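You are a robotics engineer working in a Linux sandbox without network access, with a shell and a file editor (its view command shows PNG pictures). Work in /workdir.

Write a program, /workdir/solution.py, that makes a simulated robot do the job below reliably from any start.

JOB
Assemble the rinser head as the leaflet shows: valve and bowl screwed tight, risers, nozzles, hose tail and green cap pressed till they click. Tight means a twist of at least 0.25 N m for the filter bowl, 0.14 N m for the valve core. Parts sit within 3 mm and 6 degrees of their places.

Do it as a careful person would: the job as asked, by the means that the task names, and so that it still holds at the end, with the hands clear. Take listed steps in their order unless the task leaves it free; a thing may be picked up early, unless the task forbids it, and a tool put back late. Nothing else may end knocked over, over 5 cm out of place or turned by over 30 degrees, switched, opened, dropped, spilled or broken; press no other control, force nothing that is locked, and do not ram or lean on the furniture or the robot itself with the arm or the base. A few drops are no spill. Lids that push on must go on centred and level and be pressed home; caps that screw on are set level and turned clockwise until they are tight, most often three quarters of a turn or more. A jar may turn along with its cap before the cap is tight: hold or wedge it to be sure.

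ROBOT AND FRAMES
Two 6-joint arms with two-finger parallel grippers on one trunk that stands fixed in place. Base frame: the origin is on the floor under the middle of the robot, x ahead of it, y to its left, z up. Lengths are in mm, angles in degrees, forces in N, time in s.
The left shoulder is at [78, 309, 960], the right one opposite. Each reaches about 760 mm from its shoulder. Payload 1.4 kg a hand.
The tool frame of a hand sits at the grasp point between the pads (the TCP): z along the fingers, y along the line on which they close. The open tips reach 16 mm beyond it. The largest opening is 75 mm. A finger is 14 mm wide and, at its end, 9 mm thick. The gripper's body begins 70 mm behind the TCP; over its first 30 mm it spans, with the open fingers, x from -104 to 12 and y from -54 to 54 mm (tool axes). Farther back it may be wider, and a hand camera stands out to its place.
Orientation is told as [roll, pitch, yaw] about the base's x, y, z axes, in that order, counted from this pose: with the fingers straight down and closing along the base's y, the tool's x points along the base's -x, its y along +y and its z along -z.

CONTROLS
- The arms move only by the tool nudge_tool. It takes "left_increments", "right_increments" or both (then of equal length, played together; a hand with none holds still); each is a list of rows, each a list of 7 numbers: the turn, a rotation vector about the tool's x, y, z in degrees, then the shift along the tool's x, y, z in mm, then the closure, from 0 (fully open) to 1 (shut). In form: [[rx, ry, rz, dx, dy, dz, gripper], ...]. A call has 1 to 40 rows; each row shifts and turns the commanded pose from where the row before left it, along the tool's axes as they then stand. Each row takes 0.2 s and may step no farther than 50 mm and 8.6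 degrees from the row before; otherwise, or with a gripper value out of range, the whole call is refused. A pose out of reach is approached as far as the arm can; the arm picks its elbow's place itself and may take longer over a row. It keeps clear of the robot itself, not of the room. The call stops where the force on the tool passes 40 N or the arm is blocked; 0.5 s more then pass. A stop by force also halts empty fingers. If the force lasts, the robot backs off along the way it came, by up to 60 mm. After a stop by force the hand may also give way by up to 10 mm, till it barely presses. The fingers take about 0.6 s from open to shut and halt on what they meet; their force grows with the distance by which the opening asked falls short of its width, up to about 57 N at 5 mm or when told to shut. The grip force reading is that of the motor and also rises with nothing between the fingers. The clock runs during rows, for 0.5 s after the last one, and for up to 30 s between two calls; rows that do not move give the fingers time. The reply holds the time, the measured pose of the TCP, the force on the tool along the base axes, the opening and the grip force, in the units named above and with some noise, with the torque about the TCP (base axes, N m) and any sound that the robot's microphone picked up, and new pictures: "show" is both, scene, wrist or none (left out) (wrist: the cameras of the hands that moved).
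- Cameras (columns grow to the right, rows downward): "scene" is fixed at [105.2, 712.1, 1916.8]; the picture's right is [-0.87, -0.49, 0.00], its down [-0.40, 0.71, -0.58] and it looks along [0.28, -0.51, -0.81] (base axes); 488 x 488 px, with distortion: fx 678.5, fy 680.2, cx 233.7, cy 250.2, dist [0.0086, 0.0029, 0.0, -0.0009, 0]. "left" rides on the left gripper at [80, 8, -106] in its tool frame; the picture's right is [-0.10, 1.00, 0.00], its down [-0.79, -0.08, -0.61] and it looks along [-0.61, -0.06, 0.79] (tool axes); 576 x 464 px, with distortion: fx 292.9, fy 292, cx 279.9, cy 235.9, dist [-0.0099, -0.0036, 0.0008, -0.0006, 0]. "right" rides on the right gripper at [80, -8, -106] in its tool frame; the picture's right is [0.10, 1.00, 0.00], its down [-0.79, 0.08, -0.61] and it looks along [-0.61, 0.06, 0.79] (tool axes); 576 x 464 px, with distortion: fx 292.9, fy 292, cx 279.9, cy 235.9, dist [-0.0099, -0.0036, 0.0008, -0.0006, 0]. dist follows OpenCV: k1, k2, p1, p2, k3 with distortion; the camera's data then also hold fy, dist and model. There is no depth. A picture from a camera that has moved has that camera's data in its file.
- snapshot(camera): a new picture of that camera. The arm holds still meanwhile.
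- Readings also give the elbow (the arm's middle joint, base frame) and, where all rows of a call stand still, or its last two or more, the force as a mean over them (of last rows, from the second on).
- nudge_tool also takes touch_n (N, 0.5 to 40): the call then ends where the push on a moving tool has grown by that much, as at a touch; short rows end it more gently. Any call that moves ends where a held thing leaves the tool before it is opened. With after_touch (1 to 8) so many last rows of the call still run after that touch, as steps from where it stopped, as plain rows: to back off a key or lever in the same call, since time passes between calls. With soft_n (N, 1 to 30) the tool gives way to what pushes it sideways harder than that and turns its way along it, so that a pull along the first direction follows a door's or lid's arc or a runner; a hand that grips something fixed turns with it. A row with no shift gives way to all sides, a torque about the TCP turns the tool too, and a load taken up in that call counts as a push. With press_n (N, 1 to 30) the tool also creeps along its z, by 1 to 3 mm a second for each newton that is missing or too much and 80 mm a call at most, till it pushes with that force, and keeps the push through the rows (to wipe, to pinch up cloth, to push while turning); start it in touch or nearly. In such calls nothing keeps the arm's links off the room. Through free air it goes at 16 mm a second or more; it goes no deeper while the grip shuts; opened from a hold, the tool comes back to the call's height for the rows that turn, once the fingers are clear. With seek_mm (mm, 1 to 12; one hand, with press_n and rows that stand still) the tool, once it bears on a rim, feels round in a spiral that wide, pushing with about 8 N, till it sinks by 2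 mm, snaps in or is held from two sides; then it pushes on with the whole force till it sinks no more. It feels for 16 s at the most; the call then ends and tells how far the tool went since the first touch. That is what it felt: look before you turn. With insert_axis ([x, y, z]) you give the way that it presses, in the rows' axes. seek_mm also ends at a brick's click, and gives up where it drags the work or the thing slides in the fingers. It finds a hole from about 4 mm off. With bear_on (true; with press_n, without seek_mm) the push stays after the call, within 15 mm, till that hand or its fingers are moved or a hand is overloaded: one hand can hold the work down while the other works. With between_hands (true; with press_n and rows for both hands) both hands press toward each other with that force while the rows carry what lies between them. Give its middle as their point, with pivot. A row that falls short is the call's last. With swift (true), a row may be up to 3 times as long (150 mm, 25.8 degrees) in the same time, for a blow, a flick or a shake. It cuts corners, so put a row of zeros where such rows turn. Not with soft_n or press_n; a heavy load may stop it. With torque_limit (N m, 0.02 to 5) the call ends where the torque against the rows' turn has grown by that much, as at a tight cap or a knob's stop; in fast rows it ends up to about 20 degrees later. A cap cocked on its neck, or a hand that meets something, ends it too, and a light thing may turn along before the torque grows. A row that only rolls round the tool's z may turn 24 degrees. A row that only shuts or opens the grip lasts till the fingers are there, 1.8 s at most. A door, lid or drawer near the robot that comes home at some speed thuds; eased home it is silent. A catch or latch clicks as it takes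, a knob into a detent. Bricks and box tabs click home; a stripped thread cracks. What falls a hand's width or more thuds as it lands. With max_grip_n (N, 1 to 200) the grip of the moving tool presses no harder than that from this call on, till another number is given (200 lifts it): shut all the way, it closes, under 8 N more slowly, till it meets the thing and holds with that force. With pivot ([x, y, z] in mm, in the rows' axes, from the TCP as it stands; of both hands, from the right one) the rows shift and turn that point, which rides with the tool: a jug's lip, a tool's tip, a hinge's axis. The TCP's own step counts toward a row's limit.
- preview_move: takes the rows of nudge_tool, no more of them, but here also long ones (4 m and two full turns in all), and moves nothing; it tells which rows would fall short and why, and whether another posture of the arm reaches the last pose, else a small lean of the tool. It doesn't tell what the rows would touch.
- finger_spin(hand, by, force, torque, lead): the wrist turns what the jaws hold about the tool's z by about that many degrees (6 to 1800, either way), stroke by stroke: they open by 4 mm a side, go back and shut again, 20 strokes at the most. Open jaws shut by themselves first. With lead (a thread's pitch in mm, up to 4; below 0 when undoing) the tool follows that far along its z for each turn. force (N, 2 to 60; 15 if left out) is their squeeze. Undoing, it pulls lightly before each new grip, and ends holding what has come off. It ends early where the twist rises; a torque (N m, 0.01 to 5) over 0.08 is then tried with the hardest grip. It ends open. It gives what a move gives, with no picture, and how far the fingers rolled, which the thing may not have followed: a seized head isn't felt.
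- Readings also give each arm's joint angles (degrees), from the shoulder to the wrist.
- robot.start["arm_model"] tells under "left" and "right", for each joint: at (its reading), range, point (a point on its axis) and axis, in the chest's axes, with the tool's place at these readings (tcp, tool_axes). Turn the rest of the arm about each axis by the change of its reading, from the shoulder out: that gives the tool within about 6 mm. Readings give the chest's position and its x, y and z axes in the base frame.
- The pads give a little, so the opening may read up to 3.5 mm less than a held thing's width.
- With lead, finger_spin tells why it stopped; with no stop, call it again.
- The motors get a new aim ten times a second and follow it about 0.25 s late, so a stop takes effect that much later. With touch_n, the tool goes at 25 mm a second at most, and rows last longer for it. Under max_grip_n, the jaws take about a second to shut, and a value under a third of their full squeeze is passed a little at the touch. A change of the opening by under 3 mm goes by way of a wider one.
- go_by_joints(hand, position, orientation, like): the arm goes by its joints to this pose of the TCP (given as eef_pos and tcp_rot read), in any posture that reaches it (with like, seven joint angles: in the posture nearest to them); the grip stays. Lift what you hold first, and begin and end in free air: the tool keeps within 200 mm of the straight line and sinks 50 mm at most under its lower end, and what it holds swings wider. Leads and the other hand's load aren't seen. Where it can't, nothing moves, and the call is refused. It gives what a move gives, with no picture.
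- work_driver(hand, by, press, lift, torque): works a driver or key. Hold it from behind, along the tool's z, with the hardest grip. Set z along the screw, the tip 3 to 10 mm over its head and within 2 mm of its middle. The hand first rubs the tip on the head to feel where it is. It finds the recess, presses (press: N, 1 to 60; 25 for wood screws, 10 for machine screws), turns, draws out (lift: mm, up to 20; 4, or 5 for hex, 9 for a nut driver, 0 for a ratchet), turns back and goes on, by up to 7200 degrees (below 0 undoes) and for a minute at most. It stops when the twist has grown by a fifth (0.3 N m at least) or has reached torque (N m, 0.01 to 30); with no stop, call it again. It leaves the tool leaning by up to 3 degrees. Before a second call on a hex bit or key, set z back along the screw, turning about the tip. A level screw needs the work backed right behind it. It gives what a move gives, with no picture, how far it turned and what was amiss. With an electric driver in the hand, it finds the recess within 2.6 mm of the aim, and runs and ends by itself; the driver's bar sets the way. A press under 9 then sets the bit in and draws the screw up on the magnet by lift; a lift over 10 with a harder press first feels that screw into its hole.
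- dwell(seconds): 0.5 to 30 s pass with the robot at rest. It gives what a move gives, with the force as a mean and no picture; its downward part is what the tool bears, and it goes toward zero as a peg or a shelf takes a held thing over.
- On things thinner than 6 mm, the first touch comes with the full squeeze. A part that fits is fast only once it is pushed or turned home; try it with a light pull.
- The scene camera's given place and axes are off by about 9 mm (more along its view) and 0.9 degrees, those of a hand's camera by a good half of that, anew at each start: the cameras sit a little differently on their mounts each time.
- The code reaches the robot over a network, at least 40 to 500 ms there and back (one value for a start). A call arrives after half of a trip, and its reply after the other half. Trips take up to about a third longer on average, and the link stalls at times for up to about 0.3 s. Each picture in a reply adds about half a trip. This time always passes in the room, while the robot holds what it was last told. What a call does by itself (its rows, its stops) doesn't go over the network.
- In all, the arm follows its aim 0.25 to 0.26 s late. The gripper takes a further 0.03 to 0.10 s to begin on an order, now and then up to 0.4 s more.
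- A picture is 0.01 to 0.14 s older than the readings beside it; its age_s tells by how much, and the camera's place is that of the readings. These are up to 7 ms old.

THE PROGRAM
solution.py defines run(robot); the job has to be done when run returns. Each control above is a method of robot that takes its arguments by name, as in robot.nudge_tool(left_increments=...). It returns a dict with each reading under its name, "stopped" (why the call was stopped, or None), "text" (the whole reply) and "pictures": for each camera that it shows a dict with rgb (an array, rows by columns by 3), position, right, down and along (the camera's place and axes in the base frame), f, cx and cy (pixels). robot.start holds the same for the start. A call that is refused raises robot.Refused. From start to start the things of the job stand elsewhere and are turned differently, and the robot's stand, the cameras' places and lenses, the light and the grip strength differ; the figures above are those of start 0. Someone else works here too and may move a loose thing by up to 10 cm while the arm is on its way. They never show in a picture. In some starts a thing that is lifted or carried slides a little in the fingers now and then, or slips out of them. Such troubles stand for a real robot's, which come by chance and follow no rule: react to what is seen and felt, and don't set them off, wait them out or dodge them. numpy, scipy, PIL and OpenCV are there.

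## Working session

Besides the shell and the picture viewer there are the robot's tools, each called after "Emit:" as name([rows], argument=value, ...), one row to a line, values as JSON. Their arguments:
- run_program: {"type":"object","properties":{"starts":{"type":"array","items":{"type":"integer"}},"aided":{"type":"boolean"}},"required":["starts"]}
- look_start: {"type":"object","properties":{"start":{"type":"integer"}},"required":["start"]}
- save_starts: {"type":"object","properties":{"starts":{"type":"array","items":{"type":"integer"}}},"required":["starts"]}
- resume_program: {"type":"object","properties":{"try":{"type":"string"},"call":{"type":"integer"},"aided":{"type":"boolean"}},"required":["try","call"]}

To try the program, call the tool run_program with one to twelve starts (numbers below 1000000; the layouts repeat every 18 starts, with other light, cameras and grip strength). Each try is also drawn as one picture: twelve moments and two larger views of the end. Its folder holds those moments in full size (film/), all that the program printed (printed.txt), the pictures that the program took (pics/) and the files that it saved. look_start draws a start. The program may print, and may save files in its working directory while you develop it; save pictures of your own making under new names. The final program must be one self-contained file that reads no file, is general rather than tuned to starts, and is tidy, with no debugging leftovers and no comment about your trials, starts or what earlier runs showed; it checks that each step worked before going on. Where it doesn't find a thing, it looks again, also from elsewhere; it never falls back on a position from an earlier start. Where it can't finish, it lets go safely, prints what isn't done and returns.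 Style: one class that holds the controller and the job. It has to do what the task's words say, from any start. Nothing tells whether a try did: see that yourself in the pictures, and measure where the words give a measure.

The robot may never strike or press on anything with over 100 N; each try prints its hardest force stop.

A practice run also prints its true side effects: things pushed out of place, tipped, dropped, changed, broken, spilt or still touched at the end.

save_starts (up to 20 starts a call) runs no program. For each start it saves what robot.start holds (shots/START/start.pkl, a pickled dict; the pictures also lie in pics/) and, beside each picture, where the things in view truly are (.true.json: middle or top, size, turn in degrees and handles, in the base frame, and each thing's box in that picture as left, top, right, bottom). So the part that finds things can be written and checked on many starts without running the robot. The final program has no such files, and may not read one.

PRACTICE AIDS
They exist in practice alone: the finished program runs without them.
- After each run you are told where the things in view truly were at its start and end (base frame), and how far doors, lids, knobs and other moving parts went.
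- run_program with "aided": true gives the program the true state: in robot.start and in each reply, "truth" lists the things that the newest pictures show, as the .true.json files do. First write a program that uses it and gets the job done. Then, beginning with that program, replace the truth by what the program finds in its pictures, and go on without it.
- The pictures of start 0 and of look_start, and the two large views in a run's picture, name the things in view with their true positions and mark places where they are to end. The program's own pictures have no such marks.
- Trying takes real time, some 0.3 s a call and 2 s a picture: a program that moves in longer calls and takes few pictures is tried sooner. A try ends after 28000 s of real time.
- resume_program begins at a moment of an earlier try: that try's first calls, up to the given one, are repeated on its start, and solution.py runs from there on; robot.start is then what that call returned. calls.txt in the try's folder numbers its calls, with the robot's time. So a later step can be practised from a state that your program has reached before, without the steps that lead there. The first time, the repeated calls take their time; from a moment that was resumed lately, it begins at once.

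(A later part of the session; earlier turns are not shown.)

```bash
cd /workdir && cat dev/harness.py dev/exp.py dev/boot.py dev/plantest.py dev/lg.sh dev/vw.py
```

```text
exec(open('/workdir/dev/boot.py').read())
import builtins,traceback,copy
_log=open('log.txt','a')
def log(*a): builtins.print(*a,file=_log,flush=True)
STD=('eef_pos','tcp_rot','ft_force','mean force','wrist_torque','finger_gap','finger_force','joint angles','elbow','joints allow','chest ','time_s')
class Proxy:
    def __init__(s,robot): s.r=robot; s.start=robot.start; s.Refused=robot.Refused; s.n=0; s.J=None; s.truth={}; s.note(robot.start); s.last=robot.start; s.verbose=1
    def note(s,r):
        for t in r.get('truth') or []: pass
        if r.get('truth'): s.seen=r['truth']
    def __getattr__(s,name):
        f=getattr(s.r,name)
        def call(**k):
            r=f(**k); s.n+=1; s.note(r)
            h=k.get('hand') or ('left' if 'left_increments' in k else 'right')
            if name=='preview_move': log(f'[{s.n}] preview',r['text']); return r
            s.last=r; fn=sys._getframe(1); chain=[]
            while fn and len(chain)<4:
                if fn.f_code.co_name not in('play','follow','call','run','<module>'): chain.append(fn.f_code.co_name)
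                fn=fn.f_back
            ex=[l for l in r['text'].split('\n') if l.strip() and not any(x in l[:25] for x in STD) and not l.startswith('truth')]
            opts={a:b for a,b in k.items() if not a.endswith('increments') and a!='hand'}
            rows=len(k.get(h+'_increments',[]))
            if s.verbose: log(f"[{s.n}] {r['time_s']} {'<'.join(chain[:2])} {h[0]}{rows} {opts or ''} p={r[h+'_eef_pos']} F={r[h+'_ft_force']} T={r[h+'_wrist_torque']} g={r[h+'_finger_gap']}/{r[h+'_finger_force']}",r['stopped'] or '',*[e[:400] for e in ex])
            return r
        return call
def keyof(r): return np.r_[r['time_s'],r['left_eef_pos'],r['right_eef_pos']]
def slim(o,seen):
    "drops big arrays from views"
    if isinstance(o,Record) and hasattr(o,'rgb') and id(o) not in seen:
        seen[id(o)]=(o,{k:o.__dict__.pop(k) for k in('colours','bench','clear') if k in o.__dict__})
def checkpoint(J,name,**extra):
    seen={}
    for v in [s.view for s in J.sightings]+list(extra.get('views',[]))+list(getattr(J,'views',[])): slim(v,seen)
    d={k:v for k,v in J.__dict__.items() if k not in('robot','reading')}
    f=f'/workdir/cache/ck/{os.path.basename(os.getcwd())}_{J.robot.n}_{os.getpid()}'
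    pickle.dump((d,extra,J.robot.n),open(f+'.pkl','wb')); np.save(f+'.npy',keyof(J.reading))
    for o,kept in seen.values(): o.__dict__.update(kept)
    log(f'CHECKPOINT {name} call {J.robot.n}')
def restore(J):
    if J.reading['time_s']==0: return None
    fs=sorted(glob.glob('/workdir/cache/ck/*.npy'),key=lambda f:(norm(np.load(f)-keyof(J.reading)).round(1),-os.path.getmtime(f)))
    d,extra,n=pickle.load(open(fs[0][:-4]+'.pkl','rb')); log('RESTORED',fs[0],norm(np.load(fs[0])-keyof(J.reading)))
    J.__dict__.update(d); J.robot.n=n
    for v in getattr(J,'views',[]): e=v.eye; J.develop(v); v.eye=e; v.bench=over_bench(v)
    return extra
def truth_pose(t):
    k=KIND[t['name']]
    if t['tilt']<1: return upright(t)
    return frame(t['centre'])@turn(Z*t['yaw'])@turn(Y*t['tilt'])@shift(z=-HEIGHT[k]/2)
_shots=[0]
def save_view(J,v,things=(),label='',z=1.5,box=None):
    _shots[0]+=1; name=f'{J.robot.n:04d}_{label}'.replace(' ','_')
    os.makedirs('my',exist_ok=True)
    cv2.imwrite(f'my/{name}.jpg',overlay(v,things,z,box,1.2,name)[...,::-1])
    d={k:x for k,x in v.__dict__.items() if k not in('colours','bench','clear','rgb')}
    pickle.dump((d,cv2.imencode('.png',v.rgb)[1],list(things),J.mount(v.hand),J.cloth[v.hand],J.robot.last.get('truth')),open(f'my/{name}.pkl','wb'))
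exec(open('/workdir/dev/exp.py').read())
def run(robot):
    t0=time.process_time()
    try: experiment(Proxy(robot))
    except Exception: log(traceback.format_exc()); print('EXC')
    import resource; log('cpu',round(time.process_time()-t0),'rss',resource.getrusage(0).ru_maxrss//1024)
def begin(robot):
    J=RinserAssembly(robot); log('')
    if restore(J) is None:
        T={}
        def note(r):
            for t in r.get('truth') or []:
                if t['name'] in KIND and KIND[t['name']] in PARTS and not any(k[0]==t['name'] and norm(np.subtract(k[1],t['centre']))<8 for k in T): T[t['name'],tuple(t['centre'])]=t
        robot.note=note; note(robot.start); robot.verbose=0
        J.survey()
        J.parts=[Record(kind=KIND[t['name']],pose=truth_pose(t),seat=None) for t in T.values()]
        del robot.note; robot.verbose=1
        J.play('right',[J.aim['right']]); checkpoint(J,'survey')
    return J
def tru(J,kind,near):
    T=[t for t in J.robot.last.get('truth') or [] if KIND.get(t['name'])==kind]
    if not T: return None
    return min(T,key=lambda t:norm(near-np.array(t['centre'])))
def say(J,part,label):
    t=tru(J,part.kind,middle_of(part)); M=tru(J,'manifold',np.zeros(3))
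    if t is None: return log('  ##',label,part.kind,'not seen')
    rel=apply(inv(upright(M)),t['centre'])-Z*(DECK+HEIGHT[part.kind]/2) if M else None
    log('  ##',label,part.kind,'mine',middle_of(part).round(1),'tilt %.1f'%angle_between(part.pose[:3,2],Z),'true',t['centre'],t['tilt'],'yaw',t['yaw'],'foot on deck',rel if rel is None else rel.round(1),'M',M and (M['centre'],M['yaw']))
def pick(J,part,m):
    h=m.hand; J.gap[h]=min(m.grasp.width+20,75); way,hover=J.hover_for(m.pick,55)
    J.travel(h,hover,show='wrist'); v=J.picture(h)
    fit=J.refined(part.kind,part.pose,[v],(10,5,3,2,1.5),[p for p in J.parts if p is not part],level=abs(part.pose[2,2])>.999)
    save_view(J,v,[(part.kind,fit.pose)],'look '+part.kind); d=middle_of(fit)-middle_of(part); log('  look',d,'score %.2f'%fit.score)
    if norm(d)>6: d=0*d
    goal=frame(d)@m.pick; part.pose=frame(d)@part.pose; say(J,part,'look')
    J.approach(h,goal,way,(20,0)); log('  miss',goal[:3,3]-J.tool(h)[:3,3]); J.set_gap(h,0)
    part.in_hand=inv(J.tool(h))@part.pose; g=apply(part.in_hand,Z*m.grasp.pose[2,3]); part.in_hand=shift(y=-g[1])@part.in_hand; J.held[h]=part
    J.slide(h,shift(z=45)@goal,show='wrist'); v=J.picture(h); before=part.in_hand
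    fit=J.see_in_hand(h,v,part); part.pose=J.tool(h)@part.in_hand; log('  in hand',untwist(part.in_hand@inv(before)),'q %.2f'%fit.quality,fit.sought); say(J,part,'lifted')
    save_view(J,v,[(part.kind,fit.pose)],'held '+part.kind)
def tool_for(J,h,part,pose,like):
    "tool pose that puts the held part at pose, spun like the planned one"
    spins=[pose@turn(Z*a) for a in ((0,180) if part.kind=='bar' else range(0,360,1))]
    return min((s@inv(part.in_hand) for s in spins),key=lambda t:norm(t[:3,:3]-like[:3,:3]))
def release(J,h,part,m,rise=55):
    J.set_gap(h,min(m.grasp.width+14,75)); J.held[h]=None; way,hover=J.hover_for(J.tool(h),rise)
    J.slide(h,hover,show='wrist'); v=J.picture(h); say(J,part,'released'); save_view(J,v,[(part.kind,part.pose)],'left '+part.kind); return v
def put(J,part,m):
    h=m.hand; goal=tool_for(J,h,part,m.place,m.put); J.travel(h,shift(z=30)@goal)
    J.approach(h,goal,Z,(8,)); J.slide(h,shift(z=-2)@goal,3); log('  put dz',(J.tool(h)@part.in_hand)[2,3]-m.place[2,3])
    part.pose=J.rested(part.kind,J.tool(h)@part.in_hand); release(J,h,part,m)
def down(J,h): return [float(a) for a in J.aim[h][:3,:3].T@-Z]
def foot(J,h,part,M): return (apply(inv(M),(J.tool(h)@part.in_hand)[:3,3])-Z*DECK).round(1)
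def bring(J,part,seat,mouth):
    "takes the part to hover with its foot 4 mm over mouth (height above deck)"
    for n in range(4):
        m=J.next_move(part,J.landmarks['manifold'].pose@frame(seat+Z*(3 if part.kind=='seal' else 0))); log('MOVE',part.kind,m.hand,'final',m.final,'lean',angle_between(-m.pick[:3,2],Z).round(),angle_between(-m.put[:3,2],Z).round(),'to',m.place[:3,3],'grasp',m.grasp.pose[:3,3])
        pick(J,part,m)
        if m.final: break
        put(J,part,m)
    h=m.hand; entry=frame([seat[0],seat[1],DECK+mouth])
    goal=tool_for(J,h,part,J.landmarks['manifold'].pose@entry,m.put); J.travel(h,shift(z=25)@goal,show='wrist'); v=J.picture(h); before=part.in_hand
    fit=J.see_in_hand(h,v,part,2); part.pose=fit.pose; mf=J.see_manifold(v); M=mf.pose
    log('  in hand',untwist(part.in_hand@inv(before)),'q %.2f'%fit.quality,'manifold',untwist(inv(J.landmarks['manifold'].pose)@M),'q %.2f'%mf.quality,mf.sought); say(J,part,'hover')
    save_view(J,v,[(part.kind,fit.pose),('manifold',M)],'hover '+part.kind)
    goal=tool_for(J,h,part,M@entry,m.put); creep(J,h,goal,(12,4,4)); log('  foot',foot(J,h,part,M),'want',entry[:2,3])
    return m,M
def click(J,part,seat,mouth,force=20,seek=4):
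    m,M=bring(J,part,seat,mouth); h=m.hand
    J.play(h,[J.aim[h]]*5,press_n=force,seek_mm=seek,insert_axis=down(J,h),show='wrist'); log('  foot',foot(J,h,part,M)); part.pose=J.tool(h)@part.in_hand; say(J,part,'sought')
    J.play(h,[J.aim[h]]*10,press_n=30,insert_axis=down(J,h),show='wrist'); log('  foot',foot(J,h,part,M)); say(J,part,'pressed')
    J.play(h,[J.aim[h]]*10,press_n=1,insert_axis=down(J,h)); log('  foot',foot(J,h,part,M))
    part.pose=J.tool(h)@part.in_hand; v=release(J,h,part,m); t=tru(J,part.kind,middle_of(part))
    part.seat=np.array([seat[0],seat[1],t['centre'][2]-HEIGHT[part.kind]/2-TABLE]); part.pose=J.landmarks['manifold'].pose@frame(part.seat)
    J.play(h,[J.aim[h]]); checkpoint(J,part.kind); return part
def nearest(J,kind): return min([p for p in J.parts if p.kind==kind and p.seat is None],key=lambda p:norm(middle_of(p)-SHOULDER['right'])+500*(p.pose[2,2]<.9))

def glide(J,h,goal,amps,rep,ff=np.zeros(6)):
    q0=J.motors_for(h,J.tool(h)); q1=J.motors_for(h,goal); n=len(amps)*rep; A=[]
    J.sense[h]=np.where(np.abs(q1-q0)>.12,np.sign(q1-q0),J.sense[h])*ff
    for i in range(n+1):
        a=amps[i//rep]*(-1)**(i//rep) if i<n else 0
        A.append(forward(h,q0+(q1-q0)*min(1,(i+1)/(n*.6))+J.bias[h]+a*JOINT_LAG*(1-ff)+J.sense[h]*JOINT_LAG))
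    J.play(h,A)
def creep(J,h,goal,heights):
    for z in heights:
        g=shift(z=z)@goal; glide(J,h,g,[1.5,1.3,1.15,1,.85,.7],2,np.array([0,1,0,0,0,0]))
        J.bias[h]=J.bias[h]+.6*(J.motors_for(h,g)-J.motors_for(h,J.tool(h)))
def precision(J):
    h='right'; J.robot.verbose=0; M=J.landmarks['manifold'].pose; rng=np.random.default_rng(int(M[0,3])); R={}
    j2=np.array([0,1,0,0,0,0]); j24=np.array([0,1,0,1,0,0])
    V={'ff':lambda g:J.slide(h,g,3),'d2':lambda g:glide(J,h,g,[1.5,1.3,1.15,1,.85,.7],2),'d2f':lambda g:glide(J,h,g,[1.5,1.3,1.15,1,.85,.7],2,j2),
       'd1f':lambda g:glide(J,h,g,[2.4,2.2,2,1.8,1.6,1.4,1.2,1],1,j2),'d2ff':lambda g:glide(J,h,g,[1.3,1.1,.9,.7],2,j24)}
    n=0
    while n<25:
        p=apply(M,[rng.uniform(-60,60),rng.uniform(-40,40),70]); g=tool_pose(p,heading(p-SHOULDER[h])+rng.uniform(-70,70),rng.choice([0,0,15,30]))
        if joint_margin(J.motors_for(h,g))<8: continue
        name=list(V)[n%5]; n+=1; J.bias[h]=np.array([0,-.2,0,0,0,0]); J.travel(h,shift(z=30)@g); E=[]
        for z in (18,11,5,0):
            t=shift(z=z)@g; V[name](t); E.append(apply(t,[0,0,20])-apply(J.tool(h),[0,0,20]))
            J.bias[h]=J.bias[h]+.6*(J.motors_for(h,t)-J.motors_for(h,J.tool(h)))
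        R.setdefault(name,[]).append(E)
    pickle.dump(R,open('R.pkl','wb'))
def state(J,h,part,M,label):
    J.play(h,[J.aim[h]],show='wrist'); part.pose=J.tool(h)@part.in_hand; log('  foot',foot(J,h,part,M)); say(J,part,label)
def seat_it(J,part,seat,mouth,forces):
    m,M=bring(J,part,seat,mouth); h=m.hand; tip=part.in_hand[:3,3]
    goal=tool_for(J,h,part,M@frame(seat),J.tool(h)); J.slide(h,shift(z=-2)@goal,1.5); state(J,h,part,M,'lowered'); last=0
    for f in forces:
        J.push(h,tip,(last,f)); last=f; log('  push',f,foot(J,h,part,M))
    state(J,h,part,M,'pushed'); J.push(h,tip,(last,0),4); log('  foot',foot(J,h,part,M))
    return m,M
def done(J,part,seat,m):
    h=m.hand; part.pose=J.tool(h)@part.in_hand; v=release(J,h,part,m); t=tru(J,part.kind,middle_of(part))
    part.seat=np.array([seat[0],seat[1],t['centre'][2]-HEIGHT[part.kind]/2-TABLE if t else seat[2]]); part.pose=J.landmarks['manifold'].pose@frame(part.seat)
    J.play(h,[J.aim[h]]); checkpoint(J,part.kind); return part
def twist_now(J,h,c):
    r=J.reading; return -(np.array(r[h+'_wrist_torque'])+np.cross(J.tool(h)[:3,3]-c,r[h+'_ft_force'])/1000)[2]*-1
def screw(J,part,m,M,seat,strokes):
    h=m.hand; c=apply(M,seat); about=lambda a:frame(c)@turn(Z*a)@frame(-c); rel=J.relief([part]); tip=part.in_hand[:3,3]
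    for k in range(strokes):
        T=J.tool(h); A=np.arange(-180,181,5); P=np.array([about(a)@T for a in A])
        ok=(joint_margin(J.motors_for(h,P))>4)&(room_on(rel,P,hand_at(m.grasp.width+12),HAND[:,3])>1); i=j=36
        while i>0 and ok[i-1] and j-i<24: i-=1
        while k and j<72 and ok[j+1] and j<36+20: j+=1
        log('  stroke',k,A[j],A[i])
        if k:
            J.set_gap(h,m.grasp.width+12); J.follow(h,J.motors_for(h,P[37:j+1])) if j>36 else 0; creep(J,h,P[j],(0,)); J.set_gap(h,0); i=max(j-20,i)
        for a in range(j,i,-5):
            Q=P[max(a-5,i):a][::-1]; J.follow(h,J.motors_for(h,Q),J.load(h,tip,4)); tw=twist_now(J,h,c)
            log('   turn',A[max(a-5,i)],'lag %.1f'%untwist(J.tool(h)@inv(Q[-1]))[5],'twist %.2f'%tw,foot(J,h,part,M))
            if tw>.9: break
        J.push(h,tip,(4,0),2); state(J,h,part,M,'stroke')
        if tw>.9: break
def experiment(robot):
    J=begin(robot); s=int(os.getcwd().split('start')[-1])
    if s in(13,16): return precision(J)
    if s in(4,8):
        p=nearest(J,'cartridge'); S=np.array([*NECK,DECK]); m,M=seat_it(J,p,S,14.4,(5,10,15)); done(J,p,S,m)
        p=nearest(J,'bowl'); S=np.array([*NECK,DECK+4]); m,M=seat_it(J,p,S,58,(4,)); checkpoint(J,'bowl on',m=m,M=M); screw(J,p,m,M,S,10); done(J,p,S,m)
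    else:
        p=nearest(J,'core'); S=np.array([*VALVE_BOSS,DECK-2]); m,M=seat_it(J,p,S,6.3,(4,)); checkpoint(J,'core on',m=m,M=M); screw(J,p,m,M,S,12); done(J,p,S,m)
        top=p.seat[2]+40; p=nearest(J,'cap'); S=np.array([*VALVE_BOSS,top-10]); m,M=seat_it(J,p,S,top-DECK,(5,8,11,14,17,20,24)); done(J,p,S,m)
        p=nearest(J,'tail'); S=np.array([*HOSE_PORT,DECK-11.6]); m,M=seat_it(J,p,S,1.8,(5,8,11,14,17,20,24)); done(J,p,S,m)
import sys,os; sys.path.insert(0,'/workdir/dev')
import pickle,time,glob
def assemble(): return ''.join(open(f).read() for f in sorted(glob.glob('/workdir/src/[a-z]_*.py')))
_src=assemble(); _fn=f'/tmp/rinser_{os.getpid()}.py'; open(_fn,'w').write(_src); exec(compile(_src,_fn,'exec'))
cv2.setNumThreads(1)
import vw
np.set_printoptions(precision=2,suppress=True,linewidth=200)
KIND={'rinser manifold':'manifold','bowl seal':'seal','filter cartridge':'cartridge','spray bar':'bar','filter bowl':'bowl','hose tail':'tail','valve core':'core','valve cap':'cap','riser pipe':'riser','spray nozzle':'nozzle','rinser parts board':'board'}
def runname(s): return f'00{6 if s<9 else 7}_start{s}'
def load(s):
    P=vw.pics(runname(s)); J=RinserAssembly(Record(start=P[0][3])); V=[]; T={}
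    for i,c,p,r in P:
        if 'cmd' in r: J.aim={h:frame(*r['cmd'][h]) for h in HANDS}
        if c!='scene': J.reading=r; v=J.raw_view(c); v.tag=r.get('tag'); V.append(v)
        for t in r.get('truth',[]):
            if t['name'] in KIND and not any(k[0]==KIND[t['name']] and norm(np.subtract(k[1],t['centre']))<8 for k in T): T[KIND[t['name']],tuple(t['centre'])]=t
    return J,V,[dict(t,kind=k[0]) for k,t in T.items()]
def overlay(v,things,z=2,box=None,gain=1,label=None):
    im=cv2.resize(np.clip(v.rgb*float(gain),0,255).astype(np.uint8),None,fx=z,fy=z,interpolation=cv2.INTER_CUBIC)
    for kind,pose in things:
        pts=outline(SHAPES[kind],(inv(pose)@v.eye)[:3,3])[0]
        for u in pixels_of(v,apply(pose,pts)):
            if np.abs(u).max()<2000: cv2.circle(im,tuple(np.round((u+.5)*z-.5).astype(int)),1 if z>1.5 else 0,(255,0,255),-1)
    if box is not None:
        c,w=box; u=np.round((pixels_of(v,c)+.5)*z).astype(int); im=cv2.getRectSubPix(im,(int(w*z),int(w*z)),(float(u[0]),float(u[1])))
    im=np.ascontiguousarray(im[::-1,::-1])
    if label is not None: cv2.putText(im,str(label),(3,12),0,0.45,(80,255,80),1)
    return im
def pmap(f,items):
    import multiprocessing as mp
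    with mp.get_context('fork').Pool(2) as p: return p.map(f,items,1)
def upright(t): return planar(*t['centre'][:2],t['foot_top_z'][0],t['yaw'])
def tcache(s): return pickle.load(open(f'/workdir/cache/t{s}.pkl','rb'))
PAINT=dict(cloth=(60,45,60),wood=(150,120,80),grey=(110,120,130),blue=(40,100,255),brass=(255,120,0),steel=(255,0,255),black=(0,0,0),white=(255,255,255),yellow=(255,255,0),red=(255,0,0),glass=(0,200,200),green=(0,220,0),brown=(70,30,0),navy=(0,0,120))
def painted(v): return np.clip(np.tensordot(v.colours/255,np.array([PAINT[n] for n in COLOUR],float),(0,0))*(.4+.6*v.clear[...,None]),0,255).astype(np.uint8)[::-1,::-1]
def load_shot(f,colours=False):
    d,png,things,mount,cloth,truth=pickle.load(open(f,'rb')); v=Record(**d); v.rgb=cv2.imdecode(png,1); v.clear=clear_of_gripper(v,mount); v.mount=mount; v.truth=truth
    if colours: v.colours=colour_shares(v.rgb,cloth); v.bench=over_bench(v)
    return v,things
exec(open('/workdir/dev/boot.py').read())
def truth_pose(t):
    k=t['kind']
    if t['tilt']<1: return upright(t)
    R=turn(Z*t['yaw'])@turn(Y*t['tilt']); return frame(t['centre'])@R@shift(z=-HEIGHT[k]/2)
def seats(M): return [(t.kind,M@frame(t.place+Z*t.slack)) for t in LEAFLET]
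def desc(T): return f"{np.degrees(np.arccos(-T[2,2]))*np.sign(T[2,0]):.0f}"+(f"/{np.degrees(np.arcsin(abs(T[2,1]))):.0f}" if abs(T[2,1])>.05 else '')
def one(s):
    J,V,T=pickle.load(open(f'/workdir/cache/{s}.pkl','rb')); t0=time.time(); out=''
    J.parts=[Record(kind=t['kind'],pose=truth_pose(t),seat=None) for t in T if t['kind'] in PARTS]
    for p in J.parts:
        if abs(p.pose[2,2]-1)>1e-4: p.pose=J.rested(p.kind,p.pose)
    for st in LEAFLET:
        out+=f' {st.kind[:3]}:'
        for n in range(6):
            try: m=J.next_move(st)
            except Setback: out+='FAIL'; m=Record(part=[p for p in J.loose() if p.kind==st.kind][0]); break
            out+=(f'({m.part.kind})' if m.part.kind!=st.kind else '' if any(g is m.grasp for g in GRASPS[st.kind]) else '(any)')+f"{m.hand[0].upper()}{desc(m.pick)}>{desc(m.place@m.grasp.pose)}"+(f'[{m.cost:.0f}]' if n==0 else '')+('' if m.final else ','); m.part.pose=m.place
            if m.final: break
        m.part.pose=J.landmarks['manifold'].pose@frame(st.place); m.part.seat=st.place
    print(s,f'{time.time()-t0:.0f}s',out,flush=True)
if __name__=='__main__': pmap(one,[int(a) for a in sys.argv[1:]] or range(18))
#!/bin/bash
# compact view of a run's log
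sed -E "s/'insert_axis': \[[^]]*\]//; s/ p=\[[^]]*\]//; s/ T=\[[^]]*\]//; s/(stopped in row [0-9]+ \([a-z]+ hand\): the force on the tool changed).*/TOUCH/; s/ stopped in row [0-9]+ \([a-z]+ hand\)/ STOP/g; s/(STOP.*) STOP.*/\1/; s/; the commanded pose is now the measured one//; s/it sank and bears again, or is held from two sides/SANK/; s/ M \(.*//; s/'show': 'wrist'//" /workdir/runs/$1/log.txt | grep -v "slide<approach\|travel<" | cut -c1-${2:-330}
import pickle, cv2, numpy as np, json
from kin import *
def proj(pic,P):
    P=np.atleast_2d(np.asarray(P,float))-pic['position']; M=np.array([pic['right'],pic['down'],pic['along']])
    q=P@M.T; x,y=q[:,0]/q[:,2],q[:,1]/q[:,2]; k1,k2,p1,p2,k3=pic['dist']; r2=x*x+y*y; s=1+k1*r2+k2*r2*r2+k3*r2**3
    return np.c_[pic['f']*(x*s+2*p1*x*y+p2*(r2+2*x*x))+pic['cx'],pic['fy']*(y*s+p1*(r2+2*y*y)+2*p2*x*y)+pic['cy']]
def pics(run):
    L=pickle.load(open(f'/workdir/runs/{run}/log.pkl','rb')); out=[]
    for i,r in enumerate(L):
        for c,p in (r.get('pictures') or {}).items(): 
            if p['rgb'].ndim<3: p['rgb']=cv2.imdecode(p['rgb'],1)
            out.append((i,c,p,r))
    return out
def crop(rgb,u,v,w,h=None,z=3,flip=True,label=None):
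    h=h or w
    im=cv2.getRectSubPix(np.ascontiguousarray(rgb),(w,h),(float(u),float(v)))
    if flip: im=im[::-1,::-1]
    im=cv2.resize(im,None,fx=z,fy=z,interpolation=cv2.INTER_CUBIC)
    if label: cv2.putText(im,str(label),(3,12),0,0.45,(255,80,80),1)
    return im
def sheet(ims,n,name):
    h=max(i.shape[0] for i in ims); w=max(i.shape[1] for i in ims); W=np.zeros((h*-(-len(ims)//n),w*n,3),np.uint8)
    for k,i in enumerate(ims): W[h*(k//n):h*(k//n)+i.shape[0],w*(k%n):w*(k%n)+i.shape[1]]=i
    cv2.imwrite(f'/workdir/v/{name}.png',W[...,::-1])
```

View /workdir/start0/pics/000_scene.png

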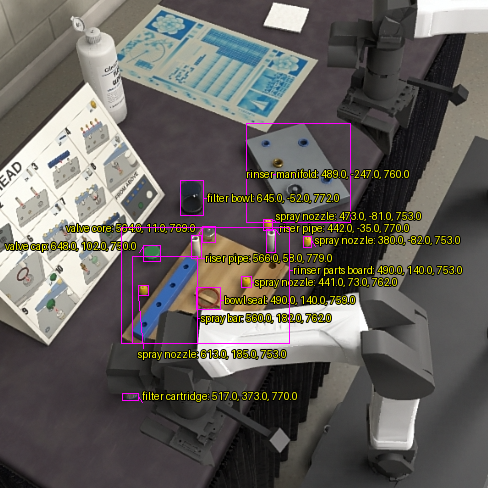

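```bash
cd /workdir && ls runs && for r in $(ls -d runs/* | tail -6); do echo $r; ls $r; done; dev/lg.sh $(ls runs | grep start4 | tail -1) 220 | head -70
```

```text
002_start0
003_start0
003_start10
003_start2
004_start10
005_start11
005_start3
005_start6
006_start0
006_start1
006_start2
006_start3
006_start4
006_start5
006_start6
006_start7
006_start8
007_start10
007_start11
007_start12
007_start13
007_start14
007_start15
007_start16
007_start17
007_start9
008_start0
008_start4
009_start0
009_start4
010_start0
010_start4
011_start13
011_start16
011_start3
011_start4
011_start6
011_start8
runs/011_start13
R.pkl
calls.txt
film
film.png
log.txt
pics
printed.txt
solution.py
runs/011_start16
R.pkl
calls.txt
film
film.png
log.txt
pics
printed.txt
solution.py
runs/011_start3
calls.txt
film
film.png
log.txt
my
pics
printed.txt
solution.py
runs/011_start4
calls.txt
film
film.png
log.txt
my
pics
printed.txt
solution.py
runs/011_start6
calls.txt
film
film.png
log.txt
my
pics
printed.txt
solution.py
runs/011_start8
calls.txt
film
film.png
log.txt
my
pics
printed.txt
solution.py

[18] 67.5 begin<experiment r1  F=[-2.6, -0.7, -0.9] g=74.7/0.1 
CHECKPOINT survey call 18
MOVE cartridge right final True lean 0.0 0.0 to [ 458.31 -340.67  764.6 ] grasp [ 0.  0. 48.]
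  look [-0.96  1.35 -1.1 ] score 1.41
  ## look cartridge mine [468.  -82.6 768.9] tilt 0.0 true [469.0, -84.0, 770.0] 0 yaw -96.0 foot on deck [-189.9  -33.6  -24.6]
  miss [ 1.79 -1.06 -0.77]
[22] 78.9 set_gap<pick r2  F=[-0.2, -1.0, 1.4] g=28.0/54.8 
[23] 80.7 slide<pick r5 {} F=[-0.5, 0.0, -1.7] g=28.0/54.9 
  in hand [ 0.05  0.36  1.04  0.54 -0.16 -0.02] q 0.59 125
  ## lifted cartridge mine [468.4 -80.7 813.3] tilt 0.3 true [470.0, -82.0, 815.0] 0 yaw -96.0 foot on deck [-192.   -32.7   20.4]
  in hand [-0.53 -0.09  0.64 -0.24  0.04  0.01] q 0.68 manifold [ 0.15 -0.52 -1.22 -0.16 -0.31 -0.12] q 0.82 413
  ## hover cartridge mine [ 457.7 -340.5  831.7] tilt 0.5 true [457.0, -341.0, 835.0] 1 yaw -116.0 foot on deck [ 67.3 -36.7  40.4]
[25] 88.5 glide<creep r13  F=[-0.6, -1.4, 0.1] g=28.0/54.9 
[26] 91.9 glide<creep r13  F=[-0.7, 0.9, 0.2] g=28.0/54.7 
[27] 95.3 glide<creep r13  F=[0.0, -0.1, -0.9] g=28.0/55.1 
  foot [ 66.6 -35.3  17. ] want [ 68. -35.]
[28] 99.0 slide<seat_it r14  F=[0.9, 0.3, 2.4] g=28.0/55.0 
[29] 100.0 state<seat_it r1 {} F=[0.6, 0.6, 3.0] g=28.0/55.1 
  foot [ 69.5 -33.9  -2.6]
  ## lowered cartridge mine [ 458.7 -341.8  791.2] tilt 0.6 true [458.0, -341.0, 794.0] 0 yaw -116.0 foot on deck [ 67.3 -35.7  -0.6]
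[30] 101.5 push<seat_it r3  F=[-1.2, 0.5, 3.9] g=28.0/54.3 
  push 5 [ 69.1 -33.8  -3. ]
[31] 102.9 push<seat_it r3  F=[-0.3, 0.3, 9.8] g=28.0/54.8 
  push 10 [ 68.8 -33.9  -3.6]
[32] 104.4 push<seat_it r3  F=[-0.1, -0.9, 13.6] g=28.0/55.5 
  push 15 [ 69.5 -34.   -4.4]
[33] 105.4 state<seat_it r1 {} F=[-1.9, 0.4, 12.4] g=28.0/54.3 
  foot [ 69.4 -34.   -4.3]
  ## pushed cartridge mine [ 458.6 -341.9  789.5] tilt 0.4 true [458.0, -341.0, 794.0] 0 yaw -116.0 foot on deck [ 67.3 -35.7  -0.6]
[34] 107.2 push<seat_it r4  F=[0.2, 0.4, 0.2] g=28.0/55.2 
  foot [ 69.  -34.2  -2.6]
[35] 108.6 set_gap<release r2  F=[-0.1, 0.2, -0.5] g=44.3/0.0 
[36] 110.6 slide<release r6 {} F=[-0.3, 0.2, -0.9] g=44.3/0.0 
  ## released cartridge mine [ 458.4 -341.4  791.2] tilt 0.4 true [458.0, -341.0, 794.0] 0 yaw -116.0 foot on deck [ 67.3 -35.7  -0.6]
[37] 112.0 done<experiment r1  F=[0.9, 0.1, -1.0] g=44.3/0.1 
CHECKPOINT cartridge call 37
MOVE bowl right final True lean 30.0 30.0 to [ 458.31 -340.67  768.6 ] grasp [-1.5  0.  48.6]
  look [-3.38  0.57  2.84] score 1.38
  ## look bowl mine [575.6 -19.4 783.8] tilt 0.0 true [579.0, -20.0, 781.0] 0 yaw -145.0 foot on deck [-257.7   74.1  -15.6]
  miss [ 0.11  0.09 -3.17]
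[41] 122.7 set_gap<pick r2  F=[-0.2, 0.4, 1.7] g=45.8/55.5 
[42] 124.5 slide<pick r5 {} F=[-0.8, 0.0, -0.3] g=45.8/55.1 
  in hand [ 0.71 -0.08 -1.69 -0.04  0.71  0.03] q 0.57 106
  ## lifted bowl mine [572.8 -20.4 825.5] tilt 1.0 true [577.0, -20.0, 822.0] 0 yaw -145.0 foot on deck [-257.7   72.1   25.4]
  in hand [ 0.17  0.15  0.01  0.2  -0.44 -0.12] q 0.61 manifold [ 0.76 -0.67 -0.04 -0.26  0.03 -0.34] q 0.74 349
  ## hover bowl mine [ 457.7 -342.8  879.1] tilt 0.6 true [461.0, -344.0, 874.0] 0 yaw 165.0 foot on deck [ 70.2 -32.6  77.4]
[44] 133.1 glide<creep r13  F=[-0.1, 0.1, -0.7] g=45.8/54.9 
[45] 136.6 glide<creep r13  F=[1.3, -1.0, 0.5] g=45.8/54.9 
[46] 140.0 glide<creep r13  F=[1.2, -0.2, -0.5] g=45.8/54.7 
  foot [ 68.2 -33.1  64.8] want [ 68. -35.]
[47] 148.9 slide<seat_it r40  F=[-2.8, 1.0, 7.8] g=45.8/55.1 
[48] 150.3 slide<seat_it r3  F=[-3.4, 1.0, 8.1] g=45.8/54.5 
[49] 151.3 state<seat_it r1 {} F=[-4.3, 1.6, 7.9] g=45.4/54.2 
  foot [ 68.1 -37.6  11.6]
  ## lowered bowl mine [ 454.9 -341.   808.3] tilt 0.4 true [459.0, -342.0, 804.0] 0 yaw 166.0 foot on deck [ 68.3 -34.6   7.4]
[50] 152.8 push<seat_it r3  F=[1.6, 0.3, 4.0] g=45.4/54.9 
  push 4 [ 67.2 -37.9  12.2]
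[51] 153.9 state<seat_it r1 {} F=[1.5, 1.2, 2.9] g=45.4/55.3 
  foot [ 67.9 -37.9  12.1]
  ## pushed bowl mine [ 454.6 -340.9  808.8] tilt 0.2 true [459.0, -342.0, 804.0] 0 yaw 166.0 foot on deck [ 68.3 -34.6   7.4]
[52] 155.7 push<seat_it r4  F=[1.9, 0.8, 0.0] g=45.4/55.3 
  foot [ 68.3 -38.4  12.4]
CHECKPOINT bowl on call 52
  stroke 0 0 -90
[53] 157.8 screw<experiment r6  F=[1.1, 0.1, 1.8] g=45.4/54.3 
   turn -25 lag 1.0 twist -0.00 [ 67.9 -38.   11.7]
[54] 159.8 screw<experiment r6  F=[0.9, 0.3, 2.1] g=45.4/55.5 
   turn -50 lag 1.2 twist 0.04 [ 67.4 -37.   11.3]
[55] 161.8 screw<experiment r6  F=[0.6, -1.6, 1.8] g=45.4/54.8 
```

```bash
cd /workdir && ls v | head -80; cat shots/0/pics/000_scene.true.json | head -60
```

```text
a.png
all0.png
all1.png
b.png
c.png
held.png
prof.png
s0.png
scenes.png
{"time_s": 0.0, "things": [{"name": "rinser manifold", "centre": [489.0, -247.0, 760.0], "size": [240.0, 150.0, 40.0], "yaw": 141.0, "tilt": 0, "foot_top_z": [740.0, 780.0], "box": [246, 123, 350, 222]}, {"name": "bowl seal", "centre": [490.0, 140.0, 759.0], "size": [48.0, 48.0, 4.0], "yaw": -90.0, "tilt": 0, "foot_top_z": [757.0, 761.0], "box": [196, 287, 220, 309]}, {"name": "filter cartridge", "centre": [517.0, 373.0, 770.0], "size": [30.0, 30.0, 60.0], "yaw": 96.0, "tilt": 0, "foot_top_z": [740.0, 800.0], "box": [122, 393, 138, 400]}, {"name": "spray bar", "centre": [560.0, 182.0, 762.0], "size": [196.0, 26.0, 26.0], "yaw": -90.0, "tilt": 0, "foot_top_z": [749.0, 775.0], "box": [132, 256, 197, 343]}, {"name": "filter bowl", "centre": [645.0, -52.0, 772.0], "size": [49.0, 49.0, 64.0], "yaw": 45.0, "tilt": 0, "foot_top_z": [740.0, 804.0], "box": [180, 180, 203, 215]}, {"name": "hose tail", "centre": [454.0, 352.0, 763.0], "size": [20.0, 20.0, 46.0], "yaw": 88.0, "tilt":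 0, "foot_top_z": [740.0, 786.0]}, {"name": "valve core", "centre": [564.0, 11.0, 769.0], "size": [25.0, 25.0, 40.0], "yaw": 35.0, "tilt": 0, "foot_top_z": [749.0, 789.0], "box": [202, 226, 215, 242]}, {"name": "valve cap", "centre": [648.0, 102.0, 750.0], "size": [34.0, 34.0, 21.0], "yaw": 176.0, "tilt": 0, "foot_top_z": [740.0, 761.0], "box": [143, 245, 160, 261]}, {"name": "riser pipe", "centre": [566.0, 58.0, 779.0], "size": [16.0, 16.0, 60.0], "yaw": -80.0, "tilt": 0, "foot_top_z": [749.0, 809.0], "box": [191, 235, 201, 258]}, {"name": "riser pipe", "centre": [442.0, -35.0, 770.0], "size": [16.0, 16.0, 60.0], "yaw": -158.0, "tilt": 0, "foot_top_z": [740.0, 800.0], "box": [266, 229, 275, 252]}, {"name": "spray nozzle", "centre": [441.0, 73.0, 762.0], "size": [18.0, 18.0, 25.0], "yaw": -9.0, "tilt": 0, "foot_top_z": [749.0, 774.0], "box": [241, 276, 251, 287]}, {"name": "spray nozzle", "centre": [613.0, 185.0, 753.0], "size": [18.0, 18.0, 25.0], "yaw": -125.0, "tilt": 0, "foot_top_z": [740.0, 765.0], "box": [138, 285, 148, 295]}, {"name": "spray nozzle", "centre": [473.0, -81.0, 753.0], "size": [18.0, 18.0, 25.0], "yaw": -157.0, "tilt": 0, "foot_top_z": [740.0, 765.0], "box": [263, 219, 272, 230]}, {"name": "spray nozzle", "centre": [380.0, -82.0, 753.0], "size": [18.0, 18.0, 25.0], "yaw": -130.0, "tilt": 0, "foot_top_z": [740.0, 765.0], "box": [303, 236, 311, 247]}, {"name": "rinser parts board", "centre": [490.0, 140.0, 753.0], "size": [300.0, 210.0, 26.0], "yaw": -90.0, "tilt": 0, "foot_top_z": [740.0, 766.0], "box": [121, 227, 289, 343]}]}
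```

```bash
cd /workdir && dev/lg.sh 011_start4 200 | grep -E "stroke|turn" | tail -42; tail -5 runs/011_start4/log.txt; dev/lg.sh 011_start3 260 | grep -E "##|stroke|snap|pop|push " | tail -60
```

```text
  stroke 3 100 0
   turn 75 lag -0.5 twist 0.04 [ 70.4 -32.3  11.1]
   turn 50 lag 0.3 twist 0.09 [ 71.7 -33.2  10.9]
   turn 25 lag -0.1 twist 0.02 [ 72.3 -35.3  10.4]
   turn 0 lag 0.4 twist 0.08 [ 72.9 -37.4  10.1]
  ## stroke bowl mine [ 455.4 -346.9  807.4] tilt 1.6 true [459.0, -342.0, 803.0] 0 yaw 138.0 foot on deck [ 68.3 -34.6   6.4]
  stroke 4 100 -5
   turn 75 lag 0.5 twist 0.01 [ 71.7 -30.6  10.3]
   turn 50 lag 0.2 twist -0.05 [ 73.8 -32.2  10.3]
   turn 25 lag 0.4 twist 0.01 [ 74.8 -35.    9.8]
   turn 0 lag 0.5 twist 0.05 [ 75.5 -38.6   9.4]
  ## stroke bowl mine [ 454.9 -347.6  806.8] tilt 1.8 true [458.0, -342.0, 802.0] 0 yaw 39.0 foot on deck [ 68.3 -35.6   5.4]
  stroke 5 100 -5
   turn 75 lag 0.0 twist 0.05 [ 73.4 -27.6  10.5]
   turn 50 lag 0.1 twist 0.07 [ 76.6 -30.3  10.4]
   turn 25 lag 0.3 twist 0.03 [ 78.4 -34.4  10.5]
   turn 0 lag 0.6 twist 0.03 [ 79.  -39.5   9.9]
  ## stroke bowl mine [ 453.3 -351.2  807.4] tilt 2.7 true [458.0, -342.0, 802.0] 0 yaw -60.0 foot on deck [ 68.3 -35.6   5.4]
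  stroke 6 100 -5
   turn 75 lag 0.4 twist 0.06 [ 73.6 -27.    9.9]
   turn 50 lag -0.3 twist 0.03 [ 77.4 -29.8   9.7]
   turn 25 lag -0.3 twist 0.01 [ 79.4 -34.1   9.4]
   turn 0 lag 0.5 twist 0.05 [ 79.7 -39.7   8.9]
  ## stroke bowl mine [ 453.5 -352.3  806.5] tilt 2.8 true [458.0, -342.0, 802.0] 0 yaw -160.0 foot on deck [ 68.3 -35.6   5.4]
  stroke 7 100 -5
   turn 75 lag 0.3 twist 0.04 [ 74.6 -25.4   8.3]
   turn 50 lag 0.4 twist 0.03 [ 78.5 -28.8   8.5]
   turn 25 lag -0.1 twist 0.00 [ 80.8 -34.2   8.3]
   turn 0 lag 0.6 twist 0.05 [ 80.7 -40.2   7.6]
  ## stroke bowl mine [ 453.3 -352.9  805.1] tilt 3.0 true [458.0, -342.0, 801.0] 0 yaw 100.0 foot on deck [ 68.3 -35.6   4.4]
  stroke 8 100 -5
   turn 75 lag -0.2 twist 0.01 [ 75.4 -22.9   7.4]
   turn 50 lag -0.4 twist 0.01 [ 80.8 -26.9   7.3]
   turn 25 lag 0.1 twist 0.03 [ 83.8 -33.5   7. ]
   turn 0 lag 0.1 twist -0.08 [ 84.4 -40.8   6.8]
  ## stroke bowl mine [ 452.2 -354.5  804. ] tilt 3.8 true [458.0, -342.0, 801.0] 0 yaw 0.0 foot on deck [ 68.3 -35.6   4.4]
  stroke 9 100 -5
   turn 75 lag -0.3 twist 0.07 [ 75.2 -23.4   6.5]
   turn 50 lag -0.1 twist 0.05 [ 80.5 -27.2   6.5]
   turn 25 lag -0.1 twist 0.04 [ 83.1 -33.6   6.3]
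   turn 0 lag 0.5 twist -0.01 [ 83.4 -40.4   5.6]
  ## stroke bowl mine [ 452.8 -354.7  803.3] tilt 3.9 true [458.0, -342.0, 800.0] 0 yaw -99.0 foot on deck [ 68.3 -35.6   3.4]
[150] 368.2 slide<release r6 {'show': 'wrist'} p=[455.0, -353.0, 879.7] F=[-0.4, -0.6, -0.2] T=[0.0, 0.01, 0.01] g=60.6/0.0 
  ## released bowl mine [ 452.8 -354.7  803.3] tilt 3.9 true [458.0, -342.0, 800.0] 0 yaw -99.0 foot on deck [ 68.3 -35.6   3.4] M ([496.0, -275.0, 760.0], -92.0)
[151] 369.7 done<experiment r1  p=[455.1, -353.1, 879.9] F=[-0.6, -0.3, 0.4] T=[0.02, -0.02, -0.02] g=60.6/0.0 
CHECKPOINT bowl call 151
cpu 24 rss 296
  ## look core mine [398.3 -77.5 760.9] tilt 0.0 true [399.0, -79.0, 760.0] 0 yaw -143.0 foot on deck [-273.5  -86.8  -24.6]
  ## lifted core mine [398.6 -76.3 802.4] tilt 2.6 true [400.0, -78.0, 802.0] 0 yaw -143.0 foot on deck [-274.6  -86.    17.4]
  ## hover core mine [ 400.8 -331.4  814.1] tilt 0.4 true [402.0, -333.0, 815.0] 2 yaw 136.0 foot on deck [-24.7 -35.4  30.4]
  ## lowered core mine [ 401.  -334.   779.5] tilt 0.3 true [402.0, -335.0, 780.0] 0 yaw 136.0 foot on deck [-22.7 -35.   -4.6]
  push 4 [-21.9 -34.4  -3.7]
  ## pushed core mine [ 401.4 -334.   779.4] tilt 0.2 true [402.0, -335.0, 780.0] 0 yaw 136.0 foot on deck [-22.7 -35.   -4.6]
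  stroke 0 0 -115
  ## stroke core mine [ 401.  -334.3  778.5] tilt 0.1 true [402.0, -335.0, 780.0] 0 yaw 22.0 foot on deck [-22.7 -35.   -4.6]
  stroke 1 100 0
  ## stroke core mine [ 401.2 -333.   777.6] tilt 0.2 true [402.0, -335.0, 780.0] 0 yaw -78.0 foot on deck [-22.7 -35.   -4.6]
  stroke 2 100 0
  ## stroke core mine [ 401.4 -333.   776.6] tilt 0.6 true [402.0, -335.0, 779.0] 0 yaw -178.0 foot on deck [-22.7 -35.   -5.6]
  stroke 3 100 0
  ## stroke core mine [ 402.3 -331.2  775.8] tilt 0.6 true [402.0, -335.0, 779.0] 0 yaw 82.0 foot on deck [-22.7 -35.   -5.6]
  stroke 4 100 0
  ## stroke core mine [ 402.6 -331.6  774.3] tilt 0.7 true [402.0, -335.0, 779.0] 0 yaw -19.0 foot on deck [-22.7 -35.   -5.6]
  stroke 5 100 0
  ## stroke core mine [ 403.6 -329.8  772.2] tilt 0.8 true [402.0, -335.0, 778.0] 0 yaw -118.0 foot on deck [-22.7 -35.   -6.6]
  stroke 6 100 0
  ## stroke core mine [ 403.2 -330.5  772.1] tilt 0.9 true [402.0, -335.0, 778.0] 0 yaw 141.0 foot on deck [-22.7 -35.   -6.6]
  stroke 7 100 0
  ## stroke core mine [ 402.4 -331.6  771.7] tilt 1.0 true [402.0, -335.0, 778.0] 0 yaw 41.0 foot on deck [-22.7 -35.   -6.6]
  stroke 8 100 0
  ## stroke core mine [ 402.9 -330.9  771.9] tilt 1.1 true [402.0, -335.0, 777.0] 0 yaw -59.0 foot on deck [-22.7 -35.   -7.6]
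  stroke 9 100 0
  ## stroke core mine [ 403.7 -329.2  771.1] tilt 1.0 true [402.0, -335.0, 777.0] 0 yaw -159.0 foot on deck [-22.7 -35.   -7.6]
  stroke 10 0 0
  ## stroke core mine [ 404.6 -328.8  775.1] tilt 1.2 true [402.0, -335.0, 777.0] 0 yaw -159.0 foot on deck [-22.7 -35.   -7.6]
  stroke 11 100 0
  ## stroke core mine [ 404.6 -328.4  774.4] tilt 1.1 true [402.0, -335.0, 777.0] 0 yaw 101.0 foot on deck [-22.7 -35.   -7.6]
  ## released core mine [ 404.6 -328.4  774.4] tilt 1.1 true [402.0, -335.0, 777.0] 0 yaw 101.0 foot on deck [-22.7 -35.   -7.6]
  ## look cap mine [ 436.9 -148.   751.6] tilt 0.0 true [439.0, -152.0, 750.0] 0 yaw -104.0 foot on deck [-209.4  -33.6  -25.1]
  ## lifted cap mine [ 441.1 -149.1  794.3] tilt 1.8 true [441.0, -151.0, 796.0] 0 yaw -103.0 foot on deck [-210.8  -31.8   20.9]
  ## hover cap mine [ 403.5 -333.   828.6] tilt 0.6 true [402.0, -334.0, 832.0] 2 yaw -134.0 foot on deck [-23.7 -35.2  56.9]
  ## lowered cap mine [ 400.1 -334.6  803.6] tilt 0.2 true [398.0, -335.0, 807.0] 2 yaw -134.0 foot on deck [-22.  -38.9  31.9]
  push 5 [-21.6 -35.8  30.2]
  push 8 [-21.4 -35.6  29.9]
  push 11 [-22.1 -35.8  29.7]
  push 14 [-22.6 -35.6  29.5]
  push 17 [-22.6 -35.5  29.2]
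  push 20 [-22.6 -35.7  28.9]
  push 24 [-22.2 -35.5  28.6]
  ## pushed cap mine [ 400.6 -333.7  802.2] tilt 0.0 true [399.0, -335.0, 807.0] 2 yaw -134.0 foot on deck [-22.2 -37.9  31.9]
  ## released cap mine [ 399.8 -333.8  804.1] tilt 0.2 true [261.0, -332.0, 13.0] 48 yaw 136.0 foot on deck [   1.2 -174.  -762.1]
  ## look tail mine [603.9 -78.7 763. ] tilt 0.0 true [607.0, -83.0, 763.0] 0 yaw -56.0 foot on deck [-309.2  118.2  -24.6]
  ## lifted tail mine [604.5 -78.9 803.3] tilt 0.6 true [606.0, -81.0, 804.0] 0 yaw -56.0 foot on deck [-311.   116.8   16.4]
  ## hover tail mine [ 413.5 -267.8  813.6] tilt 0.3 true [415.0, -269.0, 814.0] 0 yaw -77.0 foot on deck [-90.  -34.8  26.4]
[180] 382.1 slide<seat_it r14  F=[0.6, -0.2, 1.1] g=18.2/51.9  heard: snap
  ## lowered tail mine [ 413.8 -266.   775.4] tilt 0.3 true [415.0, -269.0, 776.0] 0 yaw -77.0 foot on deck [-90.  -34.8 -11.6]
  push 5 [-91.3 -36.1 -10.7]
  push 8 [-91.5 -36.6 -11. ]
  push 11 [-91.5 -37.  -11.5]
  push 14 [-91.6 -38.1 -12.1]
  push 17 [-91.4 -39.4 -12.7]
  push 20 [-91.4 -39.8 -13. ]
  push 24 [-90.6 -43.  -14.8]
  ## pushed tail mine [ 406.9 -265.2  771.2] tilt 1.6 true [415.0, -269.0, 776.0] 0 yaw -77.0 foot on deck [-90.  -34.8 -11.6]
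  ## released tail mine [ 413.4 -266.   774.8] tilt 0.4 true [415.0, -269.0, 776.0] 0 yaw -77.0 foot on deck [-90.  -34.8 -11.6]
```

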